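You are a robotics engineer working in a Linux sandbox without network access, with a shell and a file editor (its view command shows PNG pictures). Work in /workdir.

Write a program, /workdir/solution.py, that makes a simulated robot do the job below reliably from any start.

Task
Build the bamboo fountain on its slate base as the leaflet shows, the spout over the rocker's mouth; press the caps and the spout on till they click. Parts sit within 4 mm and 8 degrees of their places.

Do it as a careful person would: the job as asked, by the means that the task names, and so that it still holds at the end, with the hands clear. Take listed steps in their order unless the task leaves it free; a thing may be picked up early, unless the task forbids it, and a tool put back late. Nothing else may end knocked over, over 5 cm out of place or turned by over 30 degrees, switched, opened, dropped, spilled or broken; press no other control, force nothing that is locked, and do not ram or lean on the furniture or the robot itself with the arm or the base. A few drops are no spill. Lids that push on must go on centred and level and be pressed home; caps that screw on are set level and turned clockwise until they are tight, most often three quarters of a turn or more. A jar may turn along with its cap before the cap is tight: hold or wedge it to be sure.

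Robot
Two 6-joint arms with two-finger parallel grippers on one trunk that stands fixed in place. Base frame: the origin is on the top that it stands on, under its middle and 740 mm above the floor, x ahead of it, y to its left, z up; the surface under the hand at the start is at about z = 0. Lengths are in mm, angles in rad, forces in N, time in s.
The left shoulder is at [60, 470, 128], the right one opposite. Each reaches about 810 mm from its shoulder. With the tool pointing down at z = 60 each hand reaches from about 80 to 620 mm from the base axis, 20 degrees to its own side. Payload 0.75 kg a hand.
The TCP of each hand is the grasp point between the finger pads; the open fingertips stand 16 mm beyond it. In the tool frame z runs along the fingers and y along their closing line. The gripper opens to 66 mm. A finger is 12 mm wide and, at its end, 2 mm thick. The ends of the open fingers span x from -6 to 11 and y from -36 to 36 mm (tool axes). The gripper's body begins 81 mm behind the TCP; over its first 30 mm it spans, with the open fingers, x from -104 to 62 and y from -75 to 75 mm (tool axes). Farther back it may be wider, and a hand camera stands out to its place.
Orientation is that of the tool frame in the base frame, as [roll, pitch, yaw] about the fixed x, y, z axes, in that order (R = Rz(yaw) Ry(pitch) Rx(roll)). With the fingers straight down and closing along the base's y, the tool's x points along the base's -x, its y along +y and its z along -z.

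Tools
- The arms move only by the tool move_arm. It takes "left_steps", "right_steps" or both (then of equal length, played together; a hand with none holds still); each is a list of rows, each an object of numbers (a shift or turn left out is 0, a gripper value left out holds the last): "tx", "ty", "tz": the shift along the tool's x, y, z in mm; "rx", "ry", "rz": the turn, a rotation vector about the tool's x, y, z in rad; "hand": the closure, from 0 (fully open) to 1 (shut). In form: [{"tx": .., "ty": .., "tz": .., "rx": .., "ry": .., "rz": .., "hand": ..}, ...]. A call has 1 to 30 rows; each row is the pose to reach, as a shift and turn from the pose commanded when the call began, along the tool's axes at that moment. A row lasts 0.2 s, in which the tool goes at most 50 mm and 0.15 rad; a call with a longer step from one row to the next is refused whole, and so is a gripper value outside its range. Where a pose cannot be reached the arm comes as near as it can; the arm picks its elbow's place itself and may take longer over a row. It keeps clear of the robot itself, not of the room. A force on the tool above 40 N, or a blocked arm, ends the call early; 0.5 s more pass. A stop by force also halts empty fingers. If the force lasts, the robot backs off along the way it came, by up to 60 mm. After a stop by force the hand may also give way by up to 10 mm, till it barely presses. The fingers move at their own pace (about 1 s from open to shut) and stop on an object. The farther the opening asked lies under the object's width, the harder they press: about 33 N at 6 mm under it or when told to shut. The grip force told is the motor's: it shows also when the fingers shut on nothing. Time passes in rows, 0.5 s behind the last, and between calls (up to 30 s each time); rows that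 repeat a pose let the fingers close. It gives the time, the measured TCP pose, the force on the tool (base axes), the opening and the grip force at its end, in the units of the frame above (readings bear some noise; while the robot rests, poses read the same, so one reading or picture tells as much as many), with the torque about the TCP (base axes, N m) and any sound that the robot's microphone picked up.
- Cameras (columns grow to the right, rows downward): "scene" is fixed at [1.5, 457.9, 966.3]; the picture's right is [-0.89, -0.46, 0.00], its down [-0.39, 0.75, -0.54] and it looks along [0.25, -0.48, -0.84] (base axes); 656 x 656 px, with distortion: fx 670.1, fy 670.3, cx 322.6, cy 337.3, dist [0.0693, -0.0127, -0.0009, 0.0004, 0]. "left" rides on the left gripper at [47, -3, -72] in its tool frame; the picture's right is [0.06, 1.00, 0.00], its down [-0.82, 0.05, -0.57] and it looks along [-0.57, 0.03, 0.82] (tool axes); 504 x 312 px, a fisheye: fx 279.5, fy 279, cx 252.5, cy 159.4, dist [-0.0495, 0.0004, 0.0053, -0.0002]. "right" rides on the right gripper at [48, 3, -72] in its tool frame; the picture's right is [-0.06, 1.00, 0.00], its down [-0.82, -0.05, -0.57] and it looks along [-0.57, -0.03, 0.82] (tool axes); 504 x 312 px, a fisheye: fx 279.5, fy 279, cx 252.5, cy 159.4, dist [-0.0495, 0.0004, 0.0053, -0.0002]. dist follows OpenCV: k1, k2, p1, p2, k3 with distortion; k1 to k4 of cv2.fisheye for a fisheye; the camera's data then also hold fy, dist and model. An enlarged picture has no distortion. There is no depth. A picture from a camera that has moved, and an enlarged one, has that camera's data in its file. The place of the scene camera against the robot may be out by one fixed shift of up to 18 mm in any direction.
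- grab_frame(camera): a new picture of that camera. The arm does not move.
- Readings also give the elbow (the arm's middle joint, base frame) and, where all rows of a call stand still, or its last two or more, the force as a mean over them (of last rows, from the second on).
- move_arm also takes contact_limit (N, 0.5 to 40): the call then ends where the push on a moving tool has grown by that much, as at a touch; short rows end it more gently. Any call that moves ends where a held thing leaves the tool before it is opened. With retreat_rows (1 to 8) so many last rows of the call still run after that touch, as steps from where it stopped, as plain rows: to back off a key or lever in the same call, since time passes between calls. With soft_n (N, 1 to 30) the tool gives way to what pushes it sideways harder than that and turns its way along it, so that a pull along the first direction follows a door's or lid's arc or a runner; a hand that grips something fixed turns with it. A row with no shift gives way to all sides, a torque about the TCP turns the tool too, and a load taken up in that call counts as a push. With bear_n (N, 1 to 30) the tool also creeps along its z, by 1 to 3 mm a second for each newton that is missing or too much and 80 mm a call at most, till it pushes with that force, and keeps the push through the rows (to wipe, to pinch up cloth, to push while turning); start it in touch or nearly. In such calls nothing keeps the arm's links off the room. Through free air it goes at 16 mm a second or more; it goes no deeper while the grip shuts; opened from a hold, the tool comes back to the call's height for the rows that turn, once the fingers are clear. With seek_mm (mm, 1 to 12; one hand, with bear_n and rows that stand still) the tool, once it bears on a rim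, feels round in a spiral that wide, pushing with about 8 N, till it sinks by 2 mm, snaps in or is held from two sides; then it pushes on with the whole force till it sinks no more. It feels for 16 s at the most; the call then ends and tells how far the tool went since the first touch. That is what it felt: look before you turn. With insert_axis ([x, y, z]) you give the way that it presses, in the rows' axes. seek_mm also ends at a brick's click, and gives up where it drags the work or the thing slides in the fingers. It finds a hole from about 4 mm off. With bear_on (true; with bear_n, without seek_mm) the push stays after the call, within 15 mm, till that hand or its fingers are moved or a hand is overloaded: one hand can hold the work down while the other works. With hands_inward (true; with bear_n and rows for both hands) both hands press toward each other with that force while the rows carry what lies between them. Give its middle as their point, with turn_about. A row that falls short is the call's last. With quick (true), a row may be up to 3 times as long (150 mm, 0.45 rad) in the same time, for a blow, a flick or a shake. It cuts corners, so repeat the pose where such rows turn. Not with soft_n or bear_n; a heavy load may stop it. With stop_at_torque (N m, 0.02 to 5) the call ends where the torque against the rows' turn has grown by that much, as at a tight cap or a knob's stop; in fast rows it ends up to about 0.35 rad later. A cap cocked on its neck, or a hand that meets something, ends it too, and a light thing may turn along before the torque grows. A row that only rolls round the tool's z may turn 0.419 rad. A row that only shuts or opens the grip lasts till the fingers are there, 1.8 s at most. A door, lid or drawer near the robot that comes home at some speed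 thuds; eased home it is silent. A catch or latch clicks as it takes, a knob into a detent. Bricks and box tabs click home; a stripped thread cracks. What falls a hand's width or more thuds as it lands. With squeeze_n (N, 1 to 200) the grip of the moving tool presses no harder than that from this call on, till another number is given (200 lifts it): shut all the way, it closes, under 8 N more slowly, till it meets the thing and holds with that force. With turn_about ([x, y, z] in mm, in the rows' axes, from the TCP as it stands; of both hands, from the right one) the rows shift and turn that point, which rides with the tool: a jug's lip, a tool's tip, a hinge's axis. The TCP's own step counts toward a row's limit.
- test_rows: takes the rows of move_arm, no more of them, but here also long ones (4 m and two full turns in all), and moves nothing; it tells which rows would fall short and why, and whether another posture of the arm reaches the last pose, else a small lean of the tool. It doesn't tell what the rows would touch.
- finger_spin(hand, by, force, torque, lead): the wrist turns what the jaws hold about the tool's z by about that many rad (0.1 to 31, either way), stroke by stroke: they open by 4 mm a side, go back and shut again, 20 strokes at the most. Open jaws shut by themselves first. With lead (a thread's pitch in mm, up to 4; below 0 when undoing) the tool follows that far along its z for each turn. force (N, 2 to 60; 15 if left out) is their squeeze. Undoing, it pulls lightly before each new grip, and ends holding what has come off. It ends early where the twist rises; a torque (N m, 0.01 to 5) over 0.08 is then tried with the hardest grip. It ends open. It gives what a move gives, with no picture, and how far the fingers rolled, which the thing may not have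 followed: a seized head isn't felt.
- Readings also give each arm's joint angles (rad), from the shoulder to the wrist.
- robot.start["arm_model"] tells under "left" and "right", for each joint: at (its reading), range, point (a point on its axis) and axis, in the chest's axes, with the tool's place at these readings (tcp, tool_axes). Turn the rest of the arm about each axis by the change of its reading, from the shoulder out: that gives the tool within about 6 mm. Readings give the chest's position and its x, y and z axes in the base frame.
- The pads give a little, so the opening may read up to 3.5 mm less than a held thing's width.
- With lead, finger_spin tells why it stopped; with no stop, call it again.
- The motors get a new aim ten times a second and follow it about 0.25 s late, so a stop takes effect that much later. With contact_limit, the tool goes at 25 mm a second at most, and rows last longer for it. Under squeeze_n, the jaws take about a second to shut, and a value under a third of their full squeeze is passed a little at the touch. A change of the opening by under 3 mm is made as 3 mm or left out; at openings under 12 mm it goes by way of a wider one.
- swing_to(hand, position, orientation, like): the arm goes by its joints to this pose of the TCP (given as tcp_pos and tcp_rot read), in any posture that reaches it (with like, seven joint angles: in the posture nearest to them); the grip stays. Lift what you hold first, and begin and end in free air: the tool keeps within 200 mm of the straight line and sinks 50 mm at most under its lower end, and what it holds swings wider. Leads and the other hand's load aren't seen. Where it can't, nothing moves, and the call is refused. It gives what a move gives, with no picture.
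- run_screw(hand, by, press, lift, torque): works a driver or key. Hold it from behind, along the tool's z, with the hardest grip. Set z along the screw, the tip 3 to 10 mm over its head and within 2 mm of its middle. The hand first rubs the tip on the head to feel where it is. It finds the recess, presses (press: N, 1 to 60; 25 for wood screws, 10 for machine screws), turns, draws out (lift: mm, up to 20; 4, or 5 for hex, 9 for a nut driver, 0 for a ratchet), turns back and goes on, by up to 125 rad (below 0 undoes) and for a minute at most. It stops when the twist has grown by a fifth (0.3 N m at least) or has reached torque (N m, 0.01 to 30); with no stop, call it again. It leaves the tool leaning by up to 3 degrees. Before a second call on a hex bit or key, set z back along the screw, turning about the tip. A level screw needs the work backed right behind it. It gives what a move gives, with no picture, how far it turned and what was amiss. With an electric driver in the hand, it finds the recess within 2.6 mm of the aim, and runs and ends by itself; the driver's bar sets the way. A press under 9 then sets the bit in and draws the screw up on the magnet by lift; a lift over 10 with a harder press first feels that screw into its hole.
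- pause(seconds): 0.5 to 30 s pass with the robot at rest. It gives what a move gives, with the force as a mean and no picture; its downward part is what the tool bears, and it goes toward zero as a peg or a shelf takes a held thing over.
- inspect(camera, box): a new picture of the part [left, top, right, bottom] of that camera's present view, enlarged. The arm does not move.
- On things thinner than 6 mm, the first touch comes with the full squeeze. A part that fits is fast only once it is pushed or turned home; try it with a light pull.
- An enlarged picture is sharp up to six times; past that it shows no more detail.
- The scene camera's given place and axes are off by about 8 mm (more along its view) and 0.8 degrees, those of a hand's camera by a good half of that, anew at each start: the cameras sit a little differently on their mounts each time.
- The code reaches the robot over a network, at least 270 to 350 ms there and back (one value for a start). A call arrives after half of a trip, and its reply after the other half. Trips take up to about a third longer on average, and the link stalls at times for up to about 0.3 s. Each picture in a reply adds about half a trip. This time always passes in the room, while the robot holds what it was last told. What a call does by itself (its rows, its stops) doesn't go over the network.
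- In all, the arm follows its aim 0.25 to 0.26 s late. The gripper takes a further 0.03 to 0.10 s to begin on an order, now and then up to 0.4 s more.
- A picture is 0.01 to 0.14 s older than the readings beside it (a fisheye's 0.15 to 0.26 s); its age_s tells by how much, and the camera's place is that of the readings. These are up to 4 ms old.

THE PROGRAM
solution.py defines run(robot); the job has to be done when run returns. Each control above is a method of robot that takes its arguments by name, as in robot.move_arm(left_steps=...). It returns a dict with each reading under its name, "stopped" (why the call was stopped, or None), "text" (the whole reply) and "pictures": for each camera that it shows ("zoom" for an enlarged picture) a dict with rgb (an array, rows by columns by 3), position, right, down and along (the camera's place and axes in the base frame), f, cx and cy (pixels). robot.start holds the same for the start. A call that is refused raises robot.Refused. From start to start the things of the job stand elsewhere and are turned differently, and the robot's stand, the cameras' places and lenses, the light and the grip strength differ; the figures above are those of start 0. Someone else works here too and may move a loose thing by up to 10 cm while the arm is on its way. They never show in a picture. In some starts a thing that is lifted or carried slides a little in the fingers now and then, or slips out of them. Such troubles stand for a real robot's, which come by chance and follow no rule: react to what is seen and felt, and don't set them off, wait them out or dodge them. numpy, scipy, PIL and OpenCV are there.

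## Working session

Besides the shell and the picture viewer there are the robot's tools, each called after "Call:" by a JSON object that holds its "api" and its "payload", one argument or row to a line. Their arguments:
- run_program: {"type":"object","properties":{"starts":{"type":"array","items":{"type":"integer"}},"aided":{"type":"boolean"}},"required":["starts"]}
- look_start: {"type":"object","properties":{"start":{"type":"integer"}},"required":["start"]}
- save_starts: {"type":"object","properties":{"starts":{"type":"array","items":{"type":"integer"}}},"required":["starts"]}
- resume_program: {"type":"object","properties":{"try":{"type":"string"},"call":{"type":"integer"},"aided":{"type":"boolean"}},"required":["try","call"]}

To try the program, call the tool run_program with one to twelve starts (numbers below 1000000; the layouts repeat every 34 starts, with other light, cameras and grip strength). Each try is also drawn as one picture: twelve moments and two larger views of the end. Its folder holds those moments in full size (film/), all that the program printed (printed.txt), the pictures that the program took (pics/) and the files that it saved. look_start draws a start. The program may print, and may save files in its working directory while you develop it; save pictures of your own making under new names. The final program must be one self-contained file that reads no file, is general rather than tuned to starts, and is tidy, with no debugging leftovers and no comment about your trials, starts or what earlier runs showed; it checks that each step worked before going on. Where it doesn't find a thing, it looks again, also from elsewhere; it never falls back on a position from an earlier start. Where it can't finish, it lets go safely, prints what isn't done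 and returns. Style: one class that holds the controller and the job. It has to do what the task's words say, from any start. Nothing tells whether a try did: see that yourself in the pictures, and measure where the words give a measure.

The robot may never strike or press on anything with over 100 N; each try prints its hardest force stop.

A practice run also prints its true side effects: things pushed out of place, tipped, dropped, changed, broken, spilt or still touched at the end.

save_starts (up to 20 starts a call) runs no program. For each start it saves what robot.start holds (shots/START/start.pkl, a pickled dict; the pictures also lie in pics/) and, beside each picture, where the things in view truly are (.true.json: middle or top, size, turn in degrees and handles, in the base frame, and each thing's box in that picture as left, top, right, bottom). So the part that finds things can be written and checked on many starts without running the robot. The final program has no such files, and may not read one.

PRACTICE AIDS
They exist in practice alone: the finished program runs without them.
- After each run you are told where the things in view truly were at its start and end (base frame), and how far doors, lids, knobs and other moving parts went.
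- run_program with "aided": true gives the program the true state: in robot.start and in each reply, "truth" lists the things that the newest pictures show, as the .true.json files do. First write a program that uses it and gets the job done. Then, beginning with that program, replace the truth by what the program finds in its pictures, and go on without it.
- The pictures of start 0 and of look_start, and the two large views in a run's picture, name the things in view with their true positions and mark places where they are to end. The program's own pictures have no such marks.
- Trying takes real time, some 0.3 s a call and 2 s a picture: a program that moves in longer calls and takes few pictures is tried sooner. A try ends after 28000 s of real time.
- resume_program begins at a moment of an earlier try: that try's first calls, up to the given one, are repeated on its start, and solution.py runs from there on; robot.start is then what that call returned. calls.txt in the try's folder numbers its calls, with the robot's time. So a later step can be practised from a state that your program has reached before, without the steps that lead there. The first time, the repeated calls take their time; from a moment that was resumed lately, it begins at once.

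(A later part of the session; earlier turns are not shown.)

```bash
cd /workdir && cat build.py && cp -r src tmp/src_021 && python build.py final && wc -l solution.py && sed -n 1,420p solution.py
```

```text
import glob,sys,re
s=''.join(open(f).read() for f in sorted(glob.glob('/workdir/src/*.py')))
if 'final' in sys.argv:
    s=re.sub(r'\n *#dev-begin.*?#dev-end\n','',s,flags=re.S)
    s=''.join(l for l in s.splitlines(True) if not l.rstrip().endswith('#dev'))
compile(s,'solution.py','exec'); open('/workdir/solution.py','w').write(s); print(len(s.splitlines()),'lines')
2138 lines
2138 solution.py
import itertools
from types import SimpleNamespace as Bag

import cv2
import numpy as np
from scipy.spatial import ConvexHull

# ---------------------------------------------------------------- rigid motions

X, Y, Z = np.eye(3)


def unit(v):
    return np.asarray(v, float) / max(np.linalg.norm(v), 1e-12)


def rot(vector):
    """Rotation matrix of a rotation vector."""
    return cv2.Rodrigues(np.asarray(vector, float))[0]


def rotvec(R):
    """Rotation vector of a rotation matrix."""
    s = 0.5 * np.array([R[2, 1] - R[1, 2], R[0, 2] - R[2, 0], R[1, 0] - R[0, 1]])
    sine, cosine = np.linalg.norm(s), (R[0, 0] + R[1, 1] + R[2, 2] - 1) / 2
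    if cosine < -0.99:
        return cv2.Rodrigues(np.ascontiguousarray(R[:3, :3]))[0].ravel()
    return s if sine < 1e-9 else s * np.arctan2(sine, cosine) / sine


def pose(p=(0, 0, 0), R=None):
    T = np.eye(4)
    T[:3, 3] = p
    if R is not None:
        T[:3, :3] = R
    return T


def inv(T):
    return pose(-T[:3, :3].T @ T[:3, 3], T[:3, :3].T)


def apply(T, points):
    return np.asarray(points, float) @ T[:3, :3].T + T[:3, 3]


def twist(v):
    """Pose of a shift v[:3] and a turn v[3:]."""
    return pose(v[:3], rot(v[3:]))


def untwist(T):
    return np.concatenate([T[:3, 3], rotvec(T)])


def backed(tool, distance):
    return tool @ pose(-distance * Z)


def raised(T, height):
    return pose(height * Z) @ T


def nudged(T, v, about):
    """A pose after a shift v[:3] and a turn v[3:] about a point, in the outer frame."""
    return pose(about) @ twist(v) @ pose(-about) @ T


def spin(angle):
    return pose(R=rot(angle * Z))


def angle_between(a, b):
    return np.arccos(np.clip(unit(a) @ unit(b), -1, 1))


def camera_pose(picture):
    u, _, v = np.linalg.svd(np.array([picture["right"], picture["down"], picture["along"]]).T)
    return pose(picture["position"], u @ v)


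# ---------------------------------------------------------------- the arms

UPPER_ARM, UPPER_BEND = np.hypot(60, 300), np.arctan2(60, 300)
FOREARM, HAND, SPAN = 300.0, 199.7, 66.0
PAD, TIP = np.array([3.5, 0, 9]), np.array([4.2, 0, 16])
FLANGE = np.array([[0.0, 0, 1], [0, 1, 0], [-1, 0, 0]])
JOINT_LOW = np.array([-2.6, -1.1, 0.42, -2.0, 0.2, -2.95])
JOINT_HIGH = np.array([2.6, 1.16, 2.85, 2.0, 2.1, 2.95])
STICTION = np.array([4.7, 10.5, 7, 0.7, 0.8, 4]) * 1e-3  # rad by which a joint trails its command
SAG = np.array([0, 2.9, 2.0, 20, 13, 0]) * 1e-3  # rad per N m of the arm's weight
GIVE = np.array([14, 3.3, 3.3, 30, 14, 50]) * 1e-3  # rad per N m of load


def chain(shoulder, q):
    """Poses of the upper arm, the forearm and the tool at the joint angles q, with the joints' axes and pivots."""
    waist = rot(q[0] * Z)
    upper = waist @ rot(q[1] * Y)
    elbow = shoulder + upper @ [60, 0, 300]
    lower = waist @ rot((q[1] + q[2] - np.pi / 2) * Y)
    fore = lower @ rot(q[3] * X)
    wrist = elbow + FOREARM * fore[:, 0]
    hand = fore @ rot(q[4] * Y) @ rot(q[5] * X)
    return Bag(upper=pose(shoulder, upper), lower=pose(elbow, lower), tool=pose(wrist + HAND * hand[:, 0], hand @ FLANGE),
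               axes=np.array([Z, waist[:, 1], waist[:, 1], fore[:, 0], fore[:, 1], hand[:, 0]]),
               pivots=np.array([shoulder, shoulder, elbow, wrist, wrist, wrist]))


def forward(shoulder, q):
    return chain(shoulder, q).tool


def backward(shoulder, T):
    """Joint angles (elbow up, wrist bent forward) for one or many tool poses; NaN out of reach."""
    w = T[..., :3, 3] - HAND * T[..., :3, 2] - shoulder
    cosine = ((w ** 2).sum(-1) - UPPER_ARM ** 2 - FOREARM ** 2) / (2 * UPPER_ARM * FOREARM)
    bend = np.arccos(np.where(np.abs(cosine) < 1, cosine, np.nan))
    inner = np.arctan2(FOREARM * np.sin(bend), UPPER_ARM + FOREARM * np.cos(bend))
    q0 = np.arctan2(w[..., 1], w[..., 0])
    q1 = np.arctan2(np.hypot(w[..., 0], w[..., 1]), w[..., 2]) - inner - UPPER_BEND
    q2 = bend + UPPER_BEND
    along = np.stack([np.cos(q0) * np.sin(q1 + q2), np.sin(q0) * np.sin(q1 + q2), np.cos(q1 + q2)], -1)
    across = np.stack([-np.sin(q0), np.cos(q0), 0 * q0], -1)
    M = np.stack([along, across, np.cross(along, across)], -2) @ T[..., :3, :3] @ FLANGE.T
    return np.stack([q0, q1, q2, np.arctan2(M[..., 1, 0], -M[..., 2, 0]),
                     np.arccos(np.clip(M[..., 0, 0], -1, 1)), np.arctan2(M[..., 0, 1], M[..., 0, 2])], -1)


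def within_limits(q, slack=0.0):
    """Whether postures keep to the joints' ranges, with the wrist well in front of the waist's axis."""
    ahead = UPPER_ARM * np.sin(q[..., 1] + UPPER_BEND) + FOREARM * np.sin(q[..., 1] + q[..., 2])
    return ((q > JOINT_LOW - slack) & (q < JOINT_HIGH + slack)).all(-1) & (ahead > 70 - 400 * slack)


def awkwardness(q):
    """Cost of a posture: it grows toward the joints' limits and is infinite beyond them."""
    room = np.minimum(q - JOINT_LOW, JOINT_HIGH - q)
    cost = (np.maximum(1 - room / 0.25, 0) ** 2).sum(-1) + 0.12 * q[..., 3] ** 2 + 0.02 * q[..., 5] ** 2
    return np.where(within_limits(q), cost, np.inf)


def torques(links, point, force):
    """Joint torques, in N m, of a force that acts at a point."""
    return (links.axes * np.cross(point - links.pivots, force)).sum(1) * 1e-3


def weight_torques(q):
    links = chain(np.zeros(3), q)
    elbow, wrist = links.pivots[2:4]
    masses = ((0.8, 0.7 * elbow, 2), (0.75, 0.4 * elbow + 0.6 * wrist, 3), (0.85, apply(links.tool, [-8, 0, 70 - HAND]), 6))
    levers = links.axes[:, 1::-1] * [1, -1]
    return sum(9.81e-3 * mass * (levers * (point - links.pivots)[:, :2]).sum(1) * (np.arange(6) < joints)
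               for mass, point, joints in masses)


# An arm's errors: joint offsets, joint flex, the stand's shift and tilt, the camera's shift and turn.
ARM_ERRORS = np.hstack([[0.045] * 6, [0.001, 0.004, 0.005, 0.015, 0.015, 0.001], [25, 25, 2], [0.005] * 2, [4, 4, 7], [0.01] * 3])
CAMERA_SEAT = np.array([48.0, 0, -72])
GAZE = 0.45  # rad from the fingers' line to the middle of what the hand camera sees past them


def stand(shoulder, errors):
    return pose(shoulder) @ twist(np.append(errors[12:17], 0))


def bending(q, errors):
    return errors[:6] + errors[6:12] * weight_torques(q)


def true_tool(shoulder, q, errors):
    return stand(shoulder, errors) @ forward(np.zeros(3), q + bending(q, errors))


def true_camera(tool, lens, errors):
    return tool @ nudged(lens, errors[17:], CAMERA_SEAT)


def derivative(function, x, scales):
    """Rates at which a pose, in its own frame, changes with each of its parameters."""
    undo = inv(function(x))
    return np.array([untwist(undo @ function(x + h * e)) / h for h, e in zip(1e-3 * scales, np.eye(len(x)))]).T


def stride(a, b):
    """Length of a move between two postures, in mm of the tool's travel or its like in turning."""
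    change = untwist(inv(forward(np.zeros(3), a)) @ forward(np.zeros(3), b))
    return max(np.linalg.norm(change[:3]), 300 * np.linalg.norm(change[3:]), 200 * np.abs(b - a).max())


def subdivided(path, step):
    postures = [path[0]]
    for a, b in zip(path, path[1:]):
        postures += list(np.linspace(a, b, int(stride(a, b) / step) + 2)[1:])
    return np.array(postures)


def paced(path, pace):
    """Postures along a path, one for each row, that ease in and out and lie at most pace apart."""
    postures = subdivided(path, 15)
    lengths = np.cumsum([0] + [stride(a, b) + 1e-6 for a, b in zip(postures, postures[1:])])
    for count in itertools.count(1):
        speeds = np.minimum(np.minimum(np.arange(count) + 1, np.arange(count, 0, -1)), 3) / 3
        if speeds.sum() * pace >= lengths[-1]:
            stops = np.cumsum(speeds) / speeds.sum() * lengths[-1]
            return np.array([np.interp(stops, lengths, joint) for joint in postures.T]).T


# ---------------------------------------------------------------- shapes

def circle(radius, z=0.0, x=0.0, y=0.0, count=40):
    a = np.arange(count) * 2 * np.pi / count
    return np.stack([x + radius * np.cos(a), y + radius * np.sin(a), np.full(count, float(z))], 1)


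def oblong(length, width, z, x=0.0, y=0.0):
    return np.array([[x + i * length / 2, y + j * width / 2, z] for i, j in ((1, 1), (-1, 1), (-1, -1), (1, -1))])


def lathe(*profile):
    """Corner points of a convex body of revolution, from its (radius, height) pairs."""
    return np.vstack([circle(r, z) for r, z in profile])


def block(xs, ys, zs):
    return np.array(list(itertools.product(xs, ys, zs)), float)


def cut(points, normal, through):
    """Corner points of what is left of a convex body behind a plane."""
    side = (points - through) @ unit(normal)
    faces = ConvexHull(points).simplices
    a, b = faces.ravel(), np.roll(faces, 1, 1).ravel()
    crossing = side[a] * side[b] < 0
    a, b = a[crossing], b[crossing]
    share = (side[a] / (side[a] - side[b]))[:, None]
    return np.vstack([points[side <= 0], points[a] + share * (points[b] - points[a])])


def bounded(points, **fields):
    centre = (points.max(0) + points.min(0)) / 2
    return Bag(points=points, centre=centre, half=points.max(0) - centre,
               radius=np.linalg.norm(points - centre, axis=1).max(), **fields)


def shape(bodies, marks=(), colour=None, spacing=2.0):
    """A union of convex bodies, with sampled edges. A mark is a closed line on the surface and its normals."""
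    solids, edges = [], []
    for index, points in enumerate(bodies):
        hull = ConvexHull(points)
        normals = hull.equations[:, :3]
        for face, others in enumerate(hull.neighbors):
            for corner, other in enumerate(others):
                cosine = normals[face] @ normals[other]
                if other > face and cosine < 0.99999:
                    a, b = points[np.delete(hull.simplices[face], corner)]
                    edges.append((a, b, normals[face], normals[other], cosine < 0.4, index))
        solids.append(bounded(points[hull.vertices], planes=np.unique(hull.equations.round(4), axis=0),
                              faces=points[hull.simplices]))
    for line, normals in marks:
        edges += [(a, b, n, n, True, -1) for a, b, n in zip(line, np.roll(line, -1, 0), np.broadcast_to(normals, line.shape))]
    samples = []
    for a, b, n1, n2, sharp, index in edges:
        length = np.linalg.norm(b - a)
        count = max(1, round(length / spacing))
        samples += [(a + (b - a) * (k + 0.5) / count, (b - a) / max(length, 1e-9), n1, n2, sharp, index, length / count)
                    for k in range(count)]
    fields = dict(zip(("at", "along", "n1", "n2", "sharp", "owner", "length"), map(np.array, zip(*samples))))
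    form = bounded(np.vstack([solid.points for solid in solids]), solids=solids, colour=colour, **fields)
    scatter = form.centre + form.half * np.random.default_rng(0).uniform(-1, 1, (2500, 3))
    inside = distance(form, scatter, 1.0) < -0.6
    form.filling, form.volume = scatter[inside][:300], inside.mean() * 8 * form.half.prod()
    return form


def distance(form, points, limit):
    """How far points in a shape's frame lie outside it at least, up to a limit."""
    gaps = np.full(len(points), float(limit))
    for solid in form.solids:
        near = np.flatnonzero((np.abs(points - solid.centre) < solid.half + limit).all(1))
        if len(near):
            gaps[near] = np.minimum(gaps[near], (points[near] @ solid.planes[:, :3].T + solid.planes[:, 3]).max(1))
    return gaps


def skin(form, spacing):
    """Points spread over the surface of a shape, its corners first."""
    points = [form.points]
    for a, b, c in np.vstack([solid.faces for solid in form.solids]):
        count = int(1.5 * max(np.linalg.norm([a - b, b - c, c - a], axis=1)) / spacing) + 1
        i, j = np.triu_indices(count + 1)
        points.append((np.outer(i, a) + np.outer(j - i, b) + np.outer(count - j, c)) / count)
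    points = np.vstack(points)
    points = points[distance(form, points, 1.0) > -0.5]
    return points[np.unique(np.floor(points / spacing), axis=0, return_index=True)[1]]


def clearance(points, margins, things, limit):
    """The least gap, up to a limit, between points with margins round them and things given as (shape, pose, margin)."""
    least, reach = limit, limit + np.max(margins)
    low, high = points.min(0), points.max(0)
    for form, T, margin in things:
        centre, half = apply(T, form.centre), np.abs(T[:3, :3]) @ form.half + reach + margin
        if (centre + half > low).all() and (centre - half < high).all():
            gaps = distance(form, (points - T[:3, 3]) @ T[:3, :3], reach + margin)
            least = min(least, (gaps - margins).min() - margin)
    return least


def pierce(solid, eye, rays, grow=0.0):
    """Where each ray from the eye enters a solid, in ray lengths; infinite where it misses."""
    entry = np.full(len(rays), np.inf)
    to_centre = solid.centre - eye
    miss = to_centre @ to_centre - np.maximum(rays @ to_centre, 0) ** 2 / (rays ** 2).sum(1)
    near = np.flatnonzero(miss < (solid.radius + 2 * abs(grow)) ** 2)
    if len(near):
        slope = rays[near] @ solid.planes[:, :3].T + 1e-12
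        t = (grow - solid.planes[:, :3] @ eye - solid.planes[:, 3]) / slope
        first, last = np.where(slope < 0, t, -np.inf).max(1), np.where(slope > 0, t, np.inf).min(1)
        entry[near] = np.where((first < last) & (first > 0), first, np.inf)
    return entry


# ---------------------------------------------------------------- the robot's bodies

def loft(*sections):
    """Convex bodies between rectangles, each given as (x range, y range, z)."""
    rings = [block(xs, ys, [z]) for xs, ys, z in sections]
    return [np.vstack(pair) for pair in zip(rings, rings[1:])]


KNUCKLE = ((-21, 18), (3, 20), -24)
FINGERTIP = shape(loft(((0, 8.5), (0, 1.6), 16), KNUCKLE), spacing=50)
FINGER_ROOT = shape(loft(KNUCKLE, ((-26, 28), (5, 26), -50), ((-26, 28), (-8, 28), -78)), spacing=50)
PALM = shape([block((-20, 26), (-76, 76), (-100, -76)), block((-45, 25), (-40, 40), (-145, -100)),
              block((-110, -45), (-24, 24), (-142, -95)), block((26, 63), (-14, 14), (-100, -74))], spacing=50)
WRIST = shape([block((-42, 25), (-35, 35), (-222, -145))], spacing=50)
UPPER_LINK = shape([block((-22, 22), (-22, 22), (0, 300)), block((-25, 25), (-48, 48), (-25, 70)),
                    block((-25, 85), (-48, 48), (250, 325))], spacing=50)
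LOWER_LINK = shape([block((-22, 75), (-52, 52), (-22, 22)), block((75, 200), (-24, 24), (-24, 24)),
                    block((165, 300), (-34, 34), (-34, 34))], spacing=50)
PLINTH = shape([lathe((104, 0), (104, 14)), lathe((70, 0), (62, 80)), lathe((55, 80), (55, 150)),
                block((-205, -60), (-55, 55), (0, 45))], spacing=50)
KEEP_OUT = shape([lathe((100, -50), (113, 80))], spacing=50)  # round a plinth; the controller bars the hand from it
MAST = shape([lathe((58, 0), (58, 50), (35, 110)), np.vstack([circle(32, 60), circle(32, 580, -170)]),
              block((-210, -70), (-75, 75), (580, 760))], spacing=50)
SLAB_OF_ROOM = shape([block((-2000, 2000), (-2000, 2000), (-500, 0))], spacing=4000)
UPPER_BEADS = np.array([[0, 0, 130, 32], [0, 0, 180, 32], [0, 0, 230, 32], [10, 0, 285, 55], [60, 0, 300, 55]], float)
LOWER_BEADS = np.array([[x, 0, 0, 55 if x < 80 else 40] for x in range(40, 301, 26)], float)
FINGER_SKIN = np.vstack([skin(FINGERTIP, 4), skin(FINGER_ROOT, 11)])
PALM_SKIN = skin(PALM, 15)


def finger_poses(opening):
    right = pose(opening / 2 * Y)
    return right, np.diag([1, -1, 1, 1]) @ right


def hand_points(opening):
    """Points on the gripper in the tool frame, and the margin that each needs."""
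    points = np.vstack([apply(T, FINGER_SKIN) for T in finger_poses(opening)] + [PALM_SKIN])
    return points, np.interp(points[:, 2], [-100, -24, 16], [7, 3, 1.5])


def holds_for(form, grips, turns):
    """Ways to hold a shape: the tool's pose in its frame, the width between the pads, and a cost."""
    found = []
    for point, width, lines, cost in grips:
        shut, wide = hand_points(width + 1)[0], hand_points(width + 9)[0]
        for line, sign, angle in itertools.product(lines, (1, -1)[:1 + (turns == 1)], np.radians(range(-165, 181, 15))):
            along = -rot(angle * line) @ (unit(Z - line[2] * line) if abs(line[2]) < 1 else Y)
            R = np.column_stack([np.cross(sign * line, along), sign * line, along])
            tool = pose(point - R @ PAD, R)
            if all(distance(form, apply(backed(tool, back), points), 5).min() > room
                   for back, points, room in ((0, shut, 0), (0, wide, 2), (15, wide, 2), (35, wide, 2))):
                found.append(Bag(tool=tool, width=width, cost=cost + 0.3 * min(angle ** 2, 2.5)))
    return found


# ---------------------------------------------------------------- the fountain's parts

SLAB = 22.0
CANE_HOLES = [(40 + 26 * k, 62) for k in range(4)]
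HOLDER_HOLES = [(u, v) for u in (-69, -23, 23, 69) for v in (-35, 35)]
CANE_FOOT = 6.0
MORTISES = [(5, 36), (5, -36)]
ROD, ROD_TOP = (-66, 56), 159
BOWL_RECESS, STONE_RECESS = (-78, 0), (102.4, 0)
ON_SIDE, UPSIDE_DOWN = rot(np.pi / 2 * Y), rot(np.pi * X)


def resting(form, R):
    """The pose of a shape turned by R, with its middle over the origin and its lowest point at height zero."""
    return pose([*-(R @ form.centre)[:2], -(form.points @ R[2]).min()], R)


def nodes(radius, heights, R=np.eye(3), width=3.6):
    """Marks for the dark rings round a bamboo tube."""
    return [(circle(radius, z + side * width / 2) @ R.T, circle(1) @ R.T) for z in heights for side in (-1, 1)]


def flipped(point, axis=Y):
    return nudged(np.eye(4), [0, 0, 0, *np.pi * axis], point)


def kind(name, form, turns, grips=(), rests=(), tumbles=(), axis=Z, twins=()):
    """A kind of thing. It looks the same after each of so many turns about its z (0: any turn).

    grips are (pad point, width, closing lines, cost);
    rests are the attitudes in which it may be put down, tumbles those in which it may also be found;
    twins are the changes of pose after which it looks nearly the same."""
    return Bag(name=name, form=form, turns=turns, holds=holds_for(form, grips, turns), axis=axis, twins=twins,
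               skin=skin(form, max(6, form.radius / 10)),
               rests=[resting(form, R) for R in rests], tumbles=[resting(form, R) for R in tumbles])


def cane_kind(name, length):
    form = shape([lathe((4.2, 0), (5.9, 3), (5.9, length - 3), (4.2, length)), lathe((8.45, 39), (8.45, 41))],
                 nodes(8.5, [40], width=2), "bamboo")
    lying = rot((np.pi / 2 + (-0.07 if length < 80 else 2.5 / (length - 44))) * Y)
    grips = [(np.array([x, 0, z]), 12, [Y], cost + x / 2) for z, cost in ((length - 14, 0), (22, 1.2)) for x in (0, 3.2)]
```

```bash
cd /workdir && sed -n 420,800p solution.py
```

```text
    grips = [(np.array([x, 0, z]), 12, [Y], cost + x / 2) for z, cost in ((length - 14, 0), (22, 1.2)) for x in (0, 3.2)]
    return kind(name, form, 0, grips, [lying], [np.eye(3)], twins=[flipped(length / 2 * Z)])


def is_cane(kind):
    return kind.name.endswith("cane")


def post_kind():
    prong = cut(cut(lathe((14, 84), (14, 100), (12.4, 103)), -X, 3.6 * X), [-1, 0, 0.5], [3.6, 0, 97])
    tenon = np.vstack([oblong(14.2, 6.2, 0), oblong(18, 10, 3), oblong(18, 10, 16)])
    form = shape([tenon, lathe((14, 15), (14, 84)), prong, prong * [-1, 1, 1]], nodes(14.1, [44.8]), "bamboo")
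    rolled = [ON_SIDE @ rot(k * np.pi / 4 * Z) for k in range(4)]
    lines = circle(1, count=24)[:12]
    twins = [end @ spin(k * np.pi / 4) for end in (flipped(59 * Z), np.eye(4)) for k in range(1, 5)][:-1]
    return kind("post", form, 2, [(72 * Z, 28, lines, 0), (50 * Z, 28, lines, 0.4)], rolled, [np.eye(3), UPSIDE_DOWN], twins=twins)


def rocker_kind():
    across, slant = rot(np.pi / 2 * X).T, np.array([-1, 0, 1.355])
    tube = cut(lathe((15, -79), (15, 104)) @ ON_SIDE.T, slant, -63.6 * X)
    axle, hub = lathe((1.8, -47), (2.8, -45), (2.8, 45), (1.8, 47)) @ across, lathe((5.7, -19.3), (5.7, 19.3)) @ across
    bore = circle(11) @ ON_SIDE.T
    ends = [(bore + 104 * X, X), (bore + np.outer(bore @ slant - 63.6, X), unit(slant))]
    form = shape([tube, axle, hub], ends + nodes(15.1, [-18, 85], ON_SIDE), "bamboo")
    grips = [(np.array([x, 0, 1]), 30, [Y], cost) for x, cost in ((32, 0), (48, 0.4), (-30, 0.8))]
    return kind("rocker", form, 1, grips, [np.eye(3), ON_SIDE], [UPSIDE_DOWN], X, [flipped(16 * X, axis) for axis in (X, Y, Z)])


def spout_kind():
    root = pose(28.3 * Z, rot((np.pi / 2 + 0.186) * X))
    nozzle = apply(root, lathe((6.45, 0), (6.45, 54.1)))
    body, node = lathe((14.9, 0), (14.9, 42.1), (8.2, 43.3), (2, 43.7)), lathe((15.35, 36), (15.35, 38))
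    form = shape([body, node, nozzle], [(circle(8.2), -Z)], "bamboo")
    lines = circle(1, count=8)[:4]
    grips = [(26 * Z, 30, [X], 0), (38 * Z, 30, lines, 0.6), (40.5 * Z, 30, lines, 0.8), (8 * Z, 30, lines, 1.0),
             (4 * Z, 30, [Y], 1.4), (apply(root, 30 * Z), 13, [root[:3, 1]], 1.8)]
    lying = [rot(0.16 * X) @ rot(side * np.pi / 2 * Y) for side in (-1, 1)]
    return kind("spout", form, 1, grips, [np.eye(3)] + lying, [UPSIDE_DOWN], twins=[flipped(21.5 * Z)])


def round_kind(name, bodies, circles, colour, grips, rests=(), tumbles=(), marks=()):
    """A body of revolution; circles gives the radii of the lines on its top and bottom faces."""
    faces = ((np.vstack(bodies)[:, 2].max(), Z), (0, -Z))
    form = shape(bodies, [*marks, *((circle(radius, z), normal) for radius, (z, normal) in zip(circles, faces))], colour)
    twins = [flipped(form.centre) for R in tumbles if R is UPSIDE_DOWN]
    return kind(name, form, 0, [(z * Z, width, [Y], cost) for z, width, cost in grips], [np.eye(3), *rests], tumbles, twins=twins)


CANES = [cane_kind(name, length) for name, length in
         (("longest cane", 120), ("long cane", 102), ("medium cane", 84), ("short cane", 66))]
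POST, ROCKER, SPOUT = post_kind(), rocker_kind(), spout_kind()
COLUMN = round_kind("column", [lathe((14.9, 0), (14.9, 100))], [8.7, 8.7], "bamboo", [(86, 30, 0), (60, 30, 0.3)],
                    [ON_SIDE], marks=nodes(15, [20, 80]))
COLLAR = round_kind("collar", [lathe((17.9, 0), (17.9, 12.9))], [7.85, 7.85], "cord", [(10, 35, 0), (12, 35, 0.5)], tumbles=[ON_SIDE])
CAP = round_kind("cap", [lathe((17.8, 0), (17.8, 18.3), (15, 21.2))], [15, 15.6], "wood",
                 [(12, 36, 0), (7, 36, 1)], [ON_SIDE], [UPSIDE_DOWN])
BOWL = round_kind("bowl", [lathe((17, 0), (18.4, 2), (18.4, 9)), lathe((18.4, 8.9), (27.9, 15.6), (27.9, 30))],
                  [24.4], "glaze", [(23, 56, 0), (18, 56, 0.8), (3, 37, 1)], [ON_SIDE], [UPSIDE_DOWN, rot(0.96 * Y)])
STONE = round_kind("stone", [lathe((19.7, 0), (20.1, 16), (19.2, 23.6), (17, 29.6), (13.5, 34.6), (8, 37), (2, 38.5))],
                   [], "stone", [(19, 39, 0)], [ON_SIDE], [UPSIDE_DOWN])
RAIL = kind("rail", shape([block((-54, 54), (-12, 12), (0, 12))],
                          [(circle(7.06, z, x), up) for x in (-39, -13, 13, 39) for z, up in ((12, Z), (0, -Z))], "wood"), 2,
            [(np.array([x, 0, z]), 24, [Y], (x / 40) ** 2 + (z - 10) / 4) for x in (0, -26, 26, -48, 48) for z in (10, 12)]
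            + [(np.array([x, 0, 6]), 12, [Z, -Z], 1) for x in (-26, 26)],
            [np.eye(3), ON_SIDE], [rot(np.pi / 2 * X)], X)
BASE = kind("slate base", shape(
    [block((-140, 140), (-80, 80), (0, SLAB)), lathe((5, SLAB - 1), (5, ROD_TOP - 3), (3.3, ROD_TOP)) + [*ROD, 0]],
    [(circle(6.3, SLAB, *hole), Z) for hole in CANE_HOLES] + [(oblong(18.9, 10.9, SLAB, *hole), Z) for hole in MORTISES]
    + [(circle(18.8, SLAB, *BOWL_RECESS), Z), (circle(20.8, SLAB, *STONE_RECESS), Z)], "slate", 2.5), 1, rests=[np.eye(3)])
HOLDER = kind("holder", shape([block((-95, 95), (-55, 55), (0, SLAB))], colour="wood", spacing=3), 2, rests=[np.eye(3)])
LEAFLET = kind("leaflet", shape([np.vstack([block((0, 193), (-210, 210), [0]), block([146], (-210, 210), [269])])],
                                colour="paper", spacing=8), 1, rests=[np.eye(3)])


def offset(kind, T, U):
    """Distance of the middles and angle between two poses of a kind of thing, its symmetry allowed for."""
    shift = np.linalg.norm(apply(T, kind.form.centre) - apply(U, kind.form.centre))
    if not kind.turns:
        return shift, angle_between(T[:3, 2], U[:3, 2])
    return shift, min(np.linalg.norm(rotvec(inv(T) @ U @ spin(2 * np.pi * k / kind.turns))) for k in range(kind.turns))


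def alike(kind, T, U, shift, angle):
    return (np.array(offset(kind, T, U)) < [shift, angle]).all()


def beside(board, part):
    """How far beside a board a part lies; less than zero if it is over it."""
    return (np.abs(apply(inv(board.T) @ part.T, part.kind.skin)) - board.kind.form.half)[:, :2].max(1).min()


def apart(part, other):
    return clearance(apply(part.T, part.kind.skin), 0, [(other.kind.form, other.T, 0)], 100)


def step(kind, place, height, entry, pitch=0.0, clicks=False):
    """A part's seat in the base's frame; it begins to engage so far above it."""
    return Bag(kind=kind, seat=pose([*place, height], rot(pitch * Y)), entry=entry, clicks=clicks,
               part=None, tries=0, setbacks=0, reviews=0)


def leaflet_steps():
    """The leaflet's steps in their order."""
    return [*(step(cane, hole, CANE_FOOT, SLAB - CANE_FOOT) for cane, hole in zip(CANES[::-1], CANE_HOLES[::-1])),
            step(RAIL, np.mean(CANE_HOLES, 0), CANE_FOOT + 41, 79),
            step(COLUMN, ROD, SLAB, ROD_TOP - SLAB),
            step(COLLAR, ROD, SLAB + 100, ROD_TOP - SLAB - 100),
            step(STONE, STONE_RECESS, SLAB - 7, 7),
            step(BOWL, BOWL_RECESS, SLAB - 7, 7),
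            *(step(POST, mortise, SLAB - 15, 15) for mortise in MORTISES),
            step(ROCKER, np.mean(MORTISES, 0), 94, 19, pitch=0.25),
            *(step(CAP, mortise, 102, 8, clicks=True) for mortise in MORTISES),
            step(SPOUT, ROD, 135.2, ROD_TOP - 135.2, clicks=True)]


def variants(kind, T):
    """The poses in which a kind of thing looks as it does at T."""
    if not kind.turns and abs(T[2, 2]) < 0.9:
        T = T @ spin(np.arctan2(T[2, 1], T[2, 0]))
    count = kind.turns or 24
    return np.array([T @ spin(2 * np.pi * k / count) for k in range(count)])


# ---------------------------------------------------------------- fitting shapes to pictures

# Log red/green, log blue/green and log green against the table's: their means and deviations.
COLOURS = {"table": ((0, 0, -0.1), (0.04, 0.04, 0.4)),
           "bamboo": ((0.335, -0.43, -0.35), (0.06, 0.105, 0.55)),
           "glaze": ((-0.28, 0.185, -0.5), (0.135, 0.06, 0.5)),
           "stone": ((0.18, 0.09, -0.15), (0.04, 0.04, 0.42)),
           "paper": ((0.17, 0.08, 0.0), (0.04, 0.05, 0.3)),
           "cord": ((0.175, 0.13, -1.15), (0.032, 0.036, 0.3)),
           "wood": ((0.385, -0.055, -0.95), (0.08, 0.11, 0.5)),
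           "slate": ((0.11, 0.185, -0.75), (0.04, 0.045, 0.42))}
TONES = np.float32([[0.3, 0.45, 0.25], [1.9, -1.9, 0], [0.8, 0.8, -1.6]])


def tints(rgb):
    logs = np.log(cv2.GaussianBlur(rgb.astype(np.float32), (0, 0), 0.8) + 6)
    return logs @ np.float32([[1, -1, 0], [0, -1, 1], [0, 1, 0]]).T


def colour_map(view, colour):
    """How much each pixel of a view looks like a colour, in percent."""
    if colour not in view.maps:
        mean, deviation = np.float32(COLOURS[colour])
        misfit = (np.maximum(tints(view.rgb) - view.balance, np.float32([-0.4, -0.6, -1.5])) - mean) ** 2 @ deviation ** -2
        view.maps[colour] = (0.5 + 12500 / (125 + misfit * misfit * misfit)).astype(np.uint8)
    return view.maps[colour]


def make_view(picture, camera, balance, robot):
    """An enlarged picture with its camera's pose and, in the camera's frame, the robot's bodies.

    Its tones are brightness and two colour channels in linear light; shadows on the table don't show in the latter."""
    light = cv2.GaussianBlur((picture["rgb"] / np.float32(255 * np.exp([balance[0], 0, balance[1]]))) ** 2, (0, 0), 0.8)
    return Bag(rgb=picture["rgb"], tones=light @ TONES.T, f=picture["f"], centre=np.array([picture["cx"], picture["cy"]]) - 0.35,
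               size=np.array(picture["rgb"].shape[1::-1]), camera=camera, balance=balance, maps={},
               robot=[(form, inv(camera) @ T, margin) for form, T, margin in robot])


def project(view, points):
    """Pixels of points given in the camera's frame."""
    return points[..., :2] / np.maximum(points[..., 2:], 1.0) * view.f + view.centre


def hidden(points, eye, things):
    """Which points lie behind one of the things, each given as (shape, pose, margin)."""
    behind = np.zeros(len(points), bool)
    for form, T, margin in things:
        rays, origin = (points - eye) @ T[:3, :3], apply(inv(T), eye)
        to_centre = form.centre - origin
        miss = to_centre @ to_centre - (rays @ to_centre) ** 2 / (rays ** 2).sum(1)
        if (miss < (form.radius + margin) ** 2).any():
            for solid in form.solids:
                behind |= pierce(solid, origin, rays, margin) < 1
    return behind


def outline(view, camera, form, T, things=()):
    """The edge samples of a shape that a view shows."""
    M = inv(camera) @ T
    eye = inv(M)[:3, 3]
    rays = form.at - eye
    f1, f2 = -(rays * form.n1).sum(1), -(rays * form.n2).sum(1)
    rim = (f1 > 0) != (f2 > 0)
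    slant = np.minimum(f1, f2) / np.linalg.norm(rays, axis=1)
    keep = np.flatnonzero(rim | (form.sharp & (slant > 0.12)))
    local = apply(M, form.at[keep])
    pixels = project(view, local)
    keep = keep[(local[:, 2] > 15) & (pixels > 4).all(1) & (pixels < view.size - 5).all(1)]
    covered, backed = np.zeros((2, len(keep)), bool)
    for index, solid in enumerate(form.solids):
        entry = np.where(form.owner[keep] == index, np.inf, pierce(solid, eye, rays[keep], -0.03))
        covered |= entry < 1
        backed |= np.isfinite(entry)
    whole = (~covered).sum()
    covered |= hidden(apply(T, form.at[keep]), camera[:3, 3], things) | hidden(apply(M, form.at[keep]), np.zeros(3), view.robot)
    keep, backed = keep[~covered], backed[~covered]
    at = form.at[keep]
    local = apply(M, at)
    pixels = project(view, local)
    tangent = (project(view, apply(M, at + 0.1 * form.along[keep])) - pixels) * 10
    scale = np.linalg.norm(tangent, axis=1) + 1e-9
    normal = tangent[:, ::-1] * [1, -1] / scale[:, None]
    outward = project(view, apply(M, at + 0.1 * (form.n1[keep] + form.n2[keep]))) - pixels
    normal[(normal * outward).sum(1) < 0] *= -1
    return Bag(at=at, pixels=pixels, normal=normal, outer=rim[keep] & ~backed, mark=form.owner[keep] < 0,
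               span=scale * form.length[keep], zoom=view.f / np.maximum(local[:, 2], 1), index=keep,
               shown=len(keep) / max(whole, 1))


def lookup(image, pixels):
    pixels = pixels.astype(np.float32)
    return cv2.remap(image, pixels[..., 0], pixels[..., 1], cv2.INTER_LINEAR, borderMode=cv2.BORDER_REPLICATE)


def find_edges(view, line, reach, colour):
    """Adds to an outline the picture's edges across each sample: their offsets and strengths."""
    step = max(0.5, reach / 40)
    offsets = np.arange(-reach - 2, reach + 2.01, step)
    across = line.pixels[:, None] + offsets[None, :, None] * line.normal[:, None]
    beside = line.normal[:, None, ::-1] * [1.2, -1.2]
    profile = sum(lookup(view.tones, across + k * beside) for k in (-1, 0, 1)) / 3
    slope = np.linalg.norm(profile[:, 2:] - profile[:, :-2], axis=2) / (2 * step)
    slope = cv2.GaussianBlur(slope, (5, 1), 0.5 / step)
    left, mid, right = slope[:, :-2], slope[:, 1:-1], slope[:, 2:]
    contrast = mid / (profile[:, 2:-2, 0] + 0.01) ** 0.8
    strength = np.where((mid > left) & (mid >= right) & (contrast > 0.03), contrast ** 2 / (contrast ** 2 + 0.08 ** 2), 0)
    if colour:
        likeness = colour_map(view, colour)
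        shift = 2.5 * line.normal[:, None]
        inside, outside = (lookup(likeness, across[:, 2:-2] + k * shift) / 100 for k in (-1, 1))
        strength = strength * np.where(line.outer[:, None], (0.15 + 0.85 * inside) * (1 - 0.75 * outside), 0.7)
    place = offsets[2:-2] + step * 0.5 * (left - right) / np.minimum(left - 2 * mid + right, -1e-9)
    best = np.argsort(-strength, axis=1)[:, :4]
    line.strength = np.take_along_axis(strength, best, 1)
    line.offset = np.where(line.strength > 0, np.take_along_axis(place, best, 1), 0)


def fit(pairs, poses, spread, reaches, start=None):
    """Fits parameters so that shapes' edges meet the edges in pictures.

    pairs lists (view, shape, things that may hide it); poses(x) gives a (camera pose, shape pose) for each;
    spread is the prior covariance of x about zero; reaches are the search widths in mm, round by round."""
    prior = np.linalg.inv(spread)
    x = np.zeros(len(prior)) if start is None else np.array(start, float)
    steps = 1e-3 * np.sqrt(np.diag(spread))

    def relative(values):
        return [inv(camera) @ T for camera, T in poses(values)]

    for reach in reaches:
        lines = [outline(view, camera, form, T, things) for (view, form, things), (camera, T) in zip(pairs, poses(x))]
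        undo = [inv(M) for M in relative(x)]
        rates = np.array([[untwist(M @ U) / h for M, U in zip(relative(x + h * e), undo)]
                          for h, e in zip(steps, np.eye(len(x)))])
        for (view, form, _), line in zip(pairs, lines):
            line.match = line.seen = 0.0
            if len(line.at):
                line.reach = np.clip(reach * np.median(line.zoom), 3, 70)
                find_edges(view, line, line.reach, form.colour)
        for width in (0.6, 0.45, 0.35, 0.27, 0.22):
            information, pull = prior.copy(), -prior @ x
            for k, ((view, _, _), line, M) in enumerate(zip(pairs, lines, relative(x))):
                if not len(line.at):
                    continue
                local = apply(M, line.at)
                depth = np.maximum(local[:, 2:], 10)
                gaps = line.offset - ((project(view, local) - line.pixels) * line.normal).sum(1)[:, None]
                blur = max(width * line.reach, 0.7)
                votes = line.strength * np.exp(-0.5 * (gaps / blur) ** 2)
                total = votes.sum(1)
                line.gap = (votes * gaps).sum(1) / (total + 1e-9)
                trust = total / (total + 0.25) * np.where(line.outer | line.mark, 1, 0.3)
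                error = 0.3 ** 2 + (0.15 * line.zoom) ** 2 + (0.25 * blur) ** 2
                line.weight = trust * line.span / np.maximum(12, 8 * line.zoom) / error
                push = np.hstack([line.normal, -(line.normal * local[:, :2]).sum(1)[:, None] / depth]) * view.f / depth
                J = np.hstack([push, np.cross(local, push)]) @ rates[:, k].T
                information += J.T @ (J * line.weight[:, None])
                pull += J.T @ (line.weight * line.gap)
                near = np.abs(gaps) < np.maximum(1.2, 0.6 * line.zoom)[:, None]
                counted = line.span * (line.outer | line.mark)
                line.seen = (counted / line.zoom).sum()
                line.match = counted @ np.minimum((line.strength * near).max(1) / 0.2, 1) / (counted.sum() + 1e-9)
            x += np.linalg.solve(information, pull)
    return Bag(x=x, spread=np.linalg.inv(information), lines=lines, poses=poses(x), strain=np.sqrt(x @ prior @ x))


def spread_of(*deviations):
    return np.diag(np.hstack(deviations).astype(float) ** 2)


def visible(view, camera, points, things):
    """Pixels of points, and which of them the view shows."""
    local = apply(inv(camera), points)
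    pixels = project(view, local)
    shown = (local[:, 2] > 15) & (pixels > 2).all(1) & (pixels < view.size - 3).all(1)
    if shown.any():
        shown[shown] = ~(hidden(points[shown], camera[:3, 3], things) | hidden(local[shown], np.zeros(3), view.robot))
    return pixels, shown


def filled(view, camera, form, T, things):
    """The share of a shape that a view shows, and how much of that has the shape's colour."""
    pixels, shown = visible(view, camera, apply(T, form.filling), things)
    return shown.mean(), lookup(colour_map(view, form.colour), pixels[shown][None]).mean() / 100 if shown.any() else 0.0


def socket_evidence(view, camera, T):
    """How well a view bears out which end of a cap faces it; the open end is dark just inside its rim."""
    facing = unit(camera[:3, 3] - T[:3, 3]) @ T[:3, 2]
    end = 2 * CAP.form.half[2] * (facing > 0)
    (inner, shown), (rim, _) = (visible(view, camera, apply(T, circle(radius, end)), ()) for radius in (14, 16.7))
    if abs(facing) < 0.25 or shown.mean() < 0.6:
        return 0.0
    inside, outside = lookup(view.tones, np.array([inner[shown], rim[shown]]))[..., 0] + 1e-4
    return np.sign(facing) * np.clip(np.log(np.median(inside / outside) / 0.38), -0.6, 0.6)


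def convincing(match, fill):
    """Whether enough of a shape's edges and colour show for it to be there."""
    return match > 0.62 and fill > 0.4 and match + fill > 1.25


def on_level(view, pixel, height):
    """The point at a height that a pixel shows, or None."""
    ray = view.camera[:3, :3] @ np.append((pixel - view.centre) / view.f, 1)
    return view.camera[:3, 3] + ray * (height - view.camera[2, 3]) / ray[2] if ray[2] < -0.2 else None


def silhouettes(view, bodies):
    """A mask of bodies whose poses are given in the camera's frame."""
    mask = np.zeros(view.rgb.shape[:2], np.uint8)
    for form, T, _ in bodies:
        for solid in form.solids:
            local = apply(T, solid.points)
            if local[:, 2].min() > 10:
                cv2.fillConvexPoly(mask, cv2.convexHull(project(view, local).round().astype(np.int32)), 1)
    return cv2.dilate(mask, np.ones((5, 5), np.uint8))


def blobs(view, colour, things):
    """Patches of a colour on the table or a board that no known thing explains, with the picture's votes for that colour."""
    bodies = [(form, inv(view.camera) @ T, margin) for form, T, margin in things]
    boards = silhouettes(view, [body for body in bodies if body[0].colour in ("wood", "slate")])
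    votes = 0.016 * colour_map(view, colour).astype(np.float32) - 0.6
    votes[silhouettes(view, view.robot + [body for body in bodies if body[0].colour in (colour, "paper")]) > 0] = 0
    mask = cv2.morphologyEx((votes > 0).astype(np.uint8), cv2.MORPH_OPEN, np.ones((3, 3), np.uint8))
    _, labels, boxes, middles = cv2.connectedComponentsWithStats(cv2.dilate(mask, np.ones((3, 3), np.uint8)))
    ground = cv2.erode(((colour_map(view, "table") > 50) | (boards > 0)).astype(np.uint8), np.ones((5, 5), np.uint8))
    grounded = np.unique(labels[cv2.dilate(ground, np.ones((17, 17), np.uint8)) > 0])
    return [Bag(votes=votes, corner=boxes[k, :2], size=boxes[k, 2:4], area=boxes[k, 4], middle=middles[k]) for k in grounded if k]


def best_cover(view, blob, form, T):
    """Slides a shape's silhouette over a blob; gives the area explained in mm2, its share of the silhouette, and the pose."""
    middle = apply(T, form.centre)
    centre = apply(inv(view.camera), middle)
    corners = [project(view, apply(inv(view.camera) @ T, solid.points)) for solid in form.solids]
    low, high = np.vstack(corners).min(0), np.vstack(corners).max(0)
    if (high - low).max() > 3 * view.size.max():
        return 0, 0, T
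    zoom = view.f / centre[2]
    step = zoom * max(2.5, form.volume ** (1 / 3) / 15)
    low = low - 3 * step
    mask = np.zeros(((high - low)[::-1] / step).astype(int) + 4, np.float32)
    for points in corners:
        cv2.fillConvexPoly(mask, cv2.convexHull(((points - low) / step * 16).astype(np.int32)), 1, shift=4)
    rim = cv2.dilate(mask, np.ones((5, 5), np.uint8)) - mask
    border = np.maximum(np.array(mask.shape[::-1]) - blob.size // step, 0) + 5
    corner = blob.corner - border * step
    votes = cv2.warpAffine(blob.votes, np.float32([[step, 0, corner[0]], [0, step, corner[1]]]),
                           tuple(map(int, blob.size // step + 2 * border)), flags=cv2.WARP_INVERSE_MAP)
    scores = cv2.matchTemplate(np.dstack([votes, np.maximum(votes, 0)]), np.dstack([mask, -rim]), cv2.TM_CCORR)
    _, score, _, place = cv2.minMaxLoc(scores)
    spot = on_level(view, project(view, centre) + corner + step * np.array(place) - low, middle[2])
    if spot is None:
        return 0, 0, T
    return score * (step / zoom) ** 2, score / mask.sum(), pose(spot - middle) @ T
```

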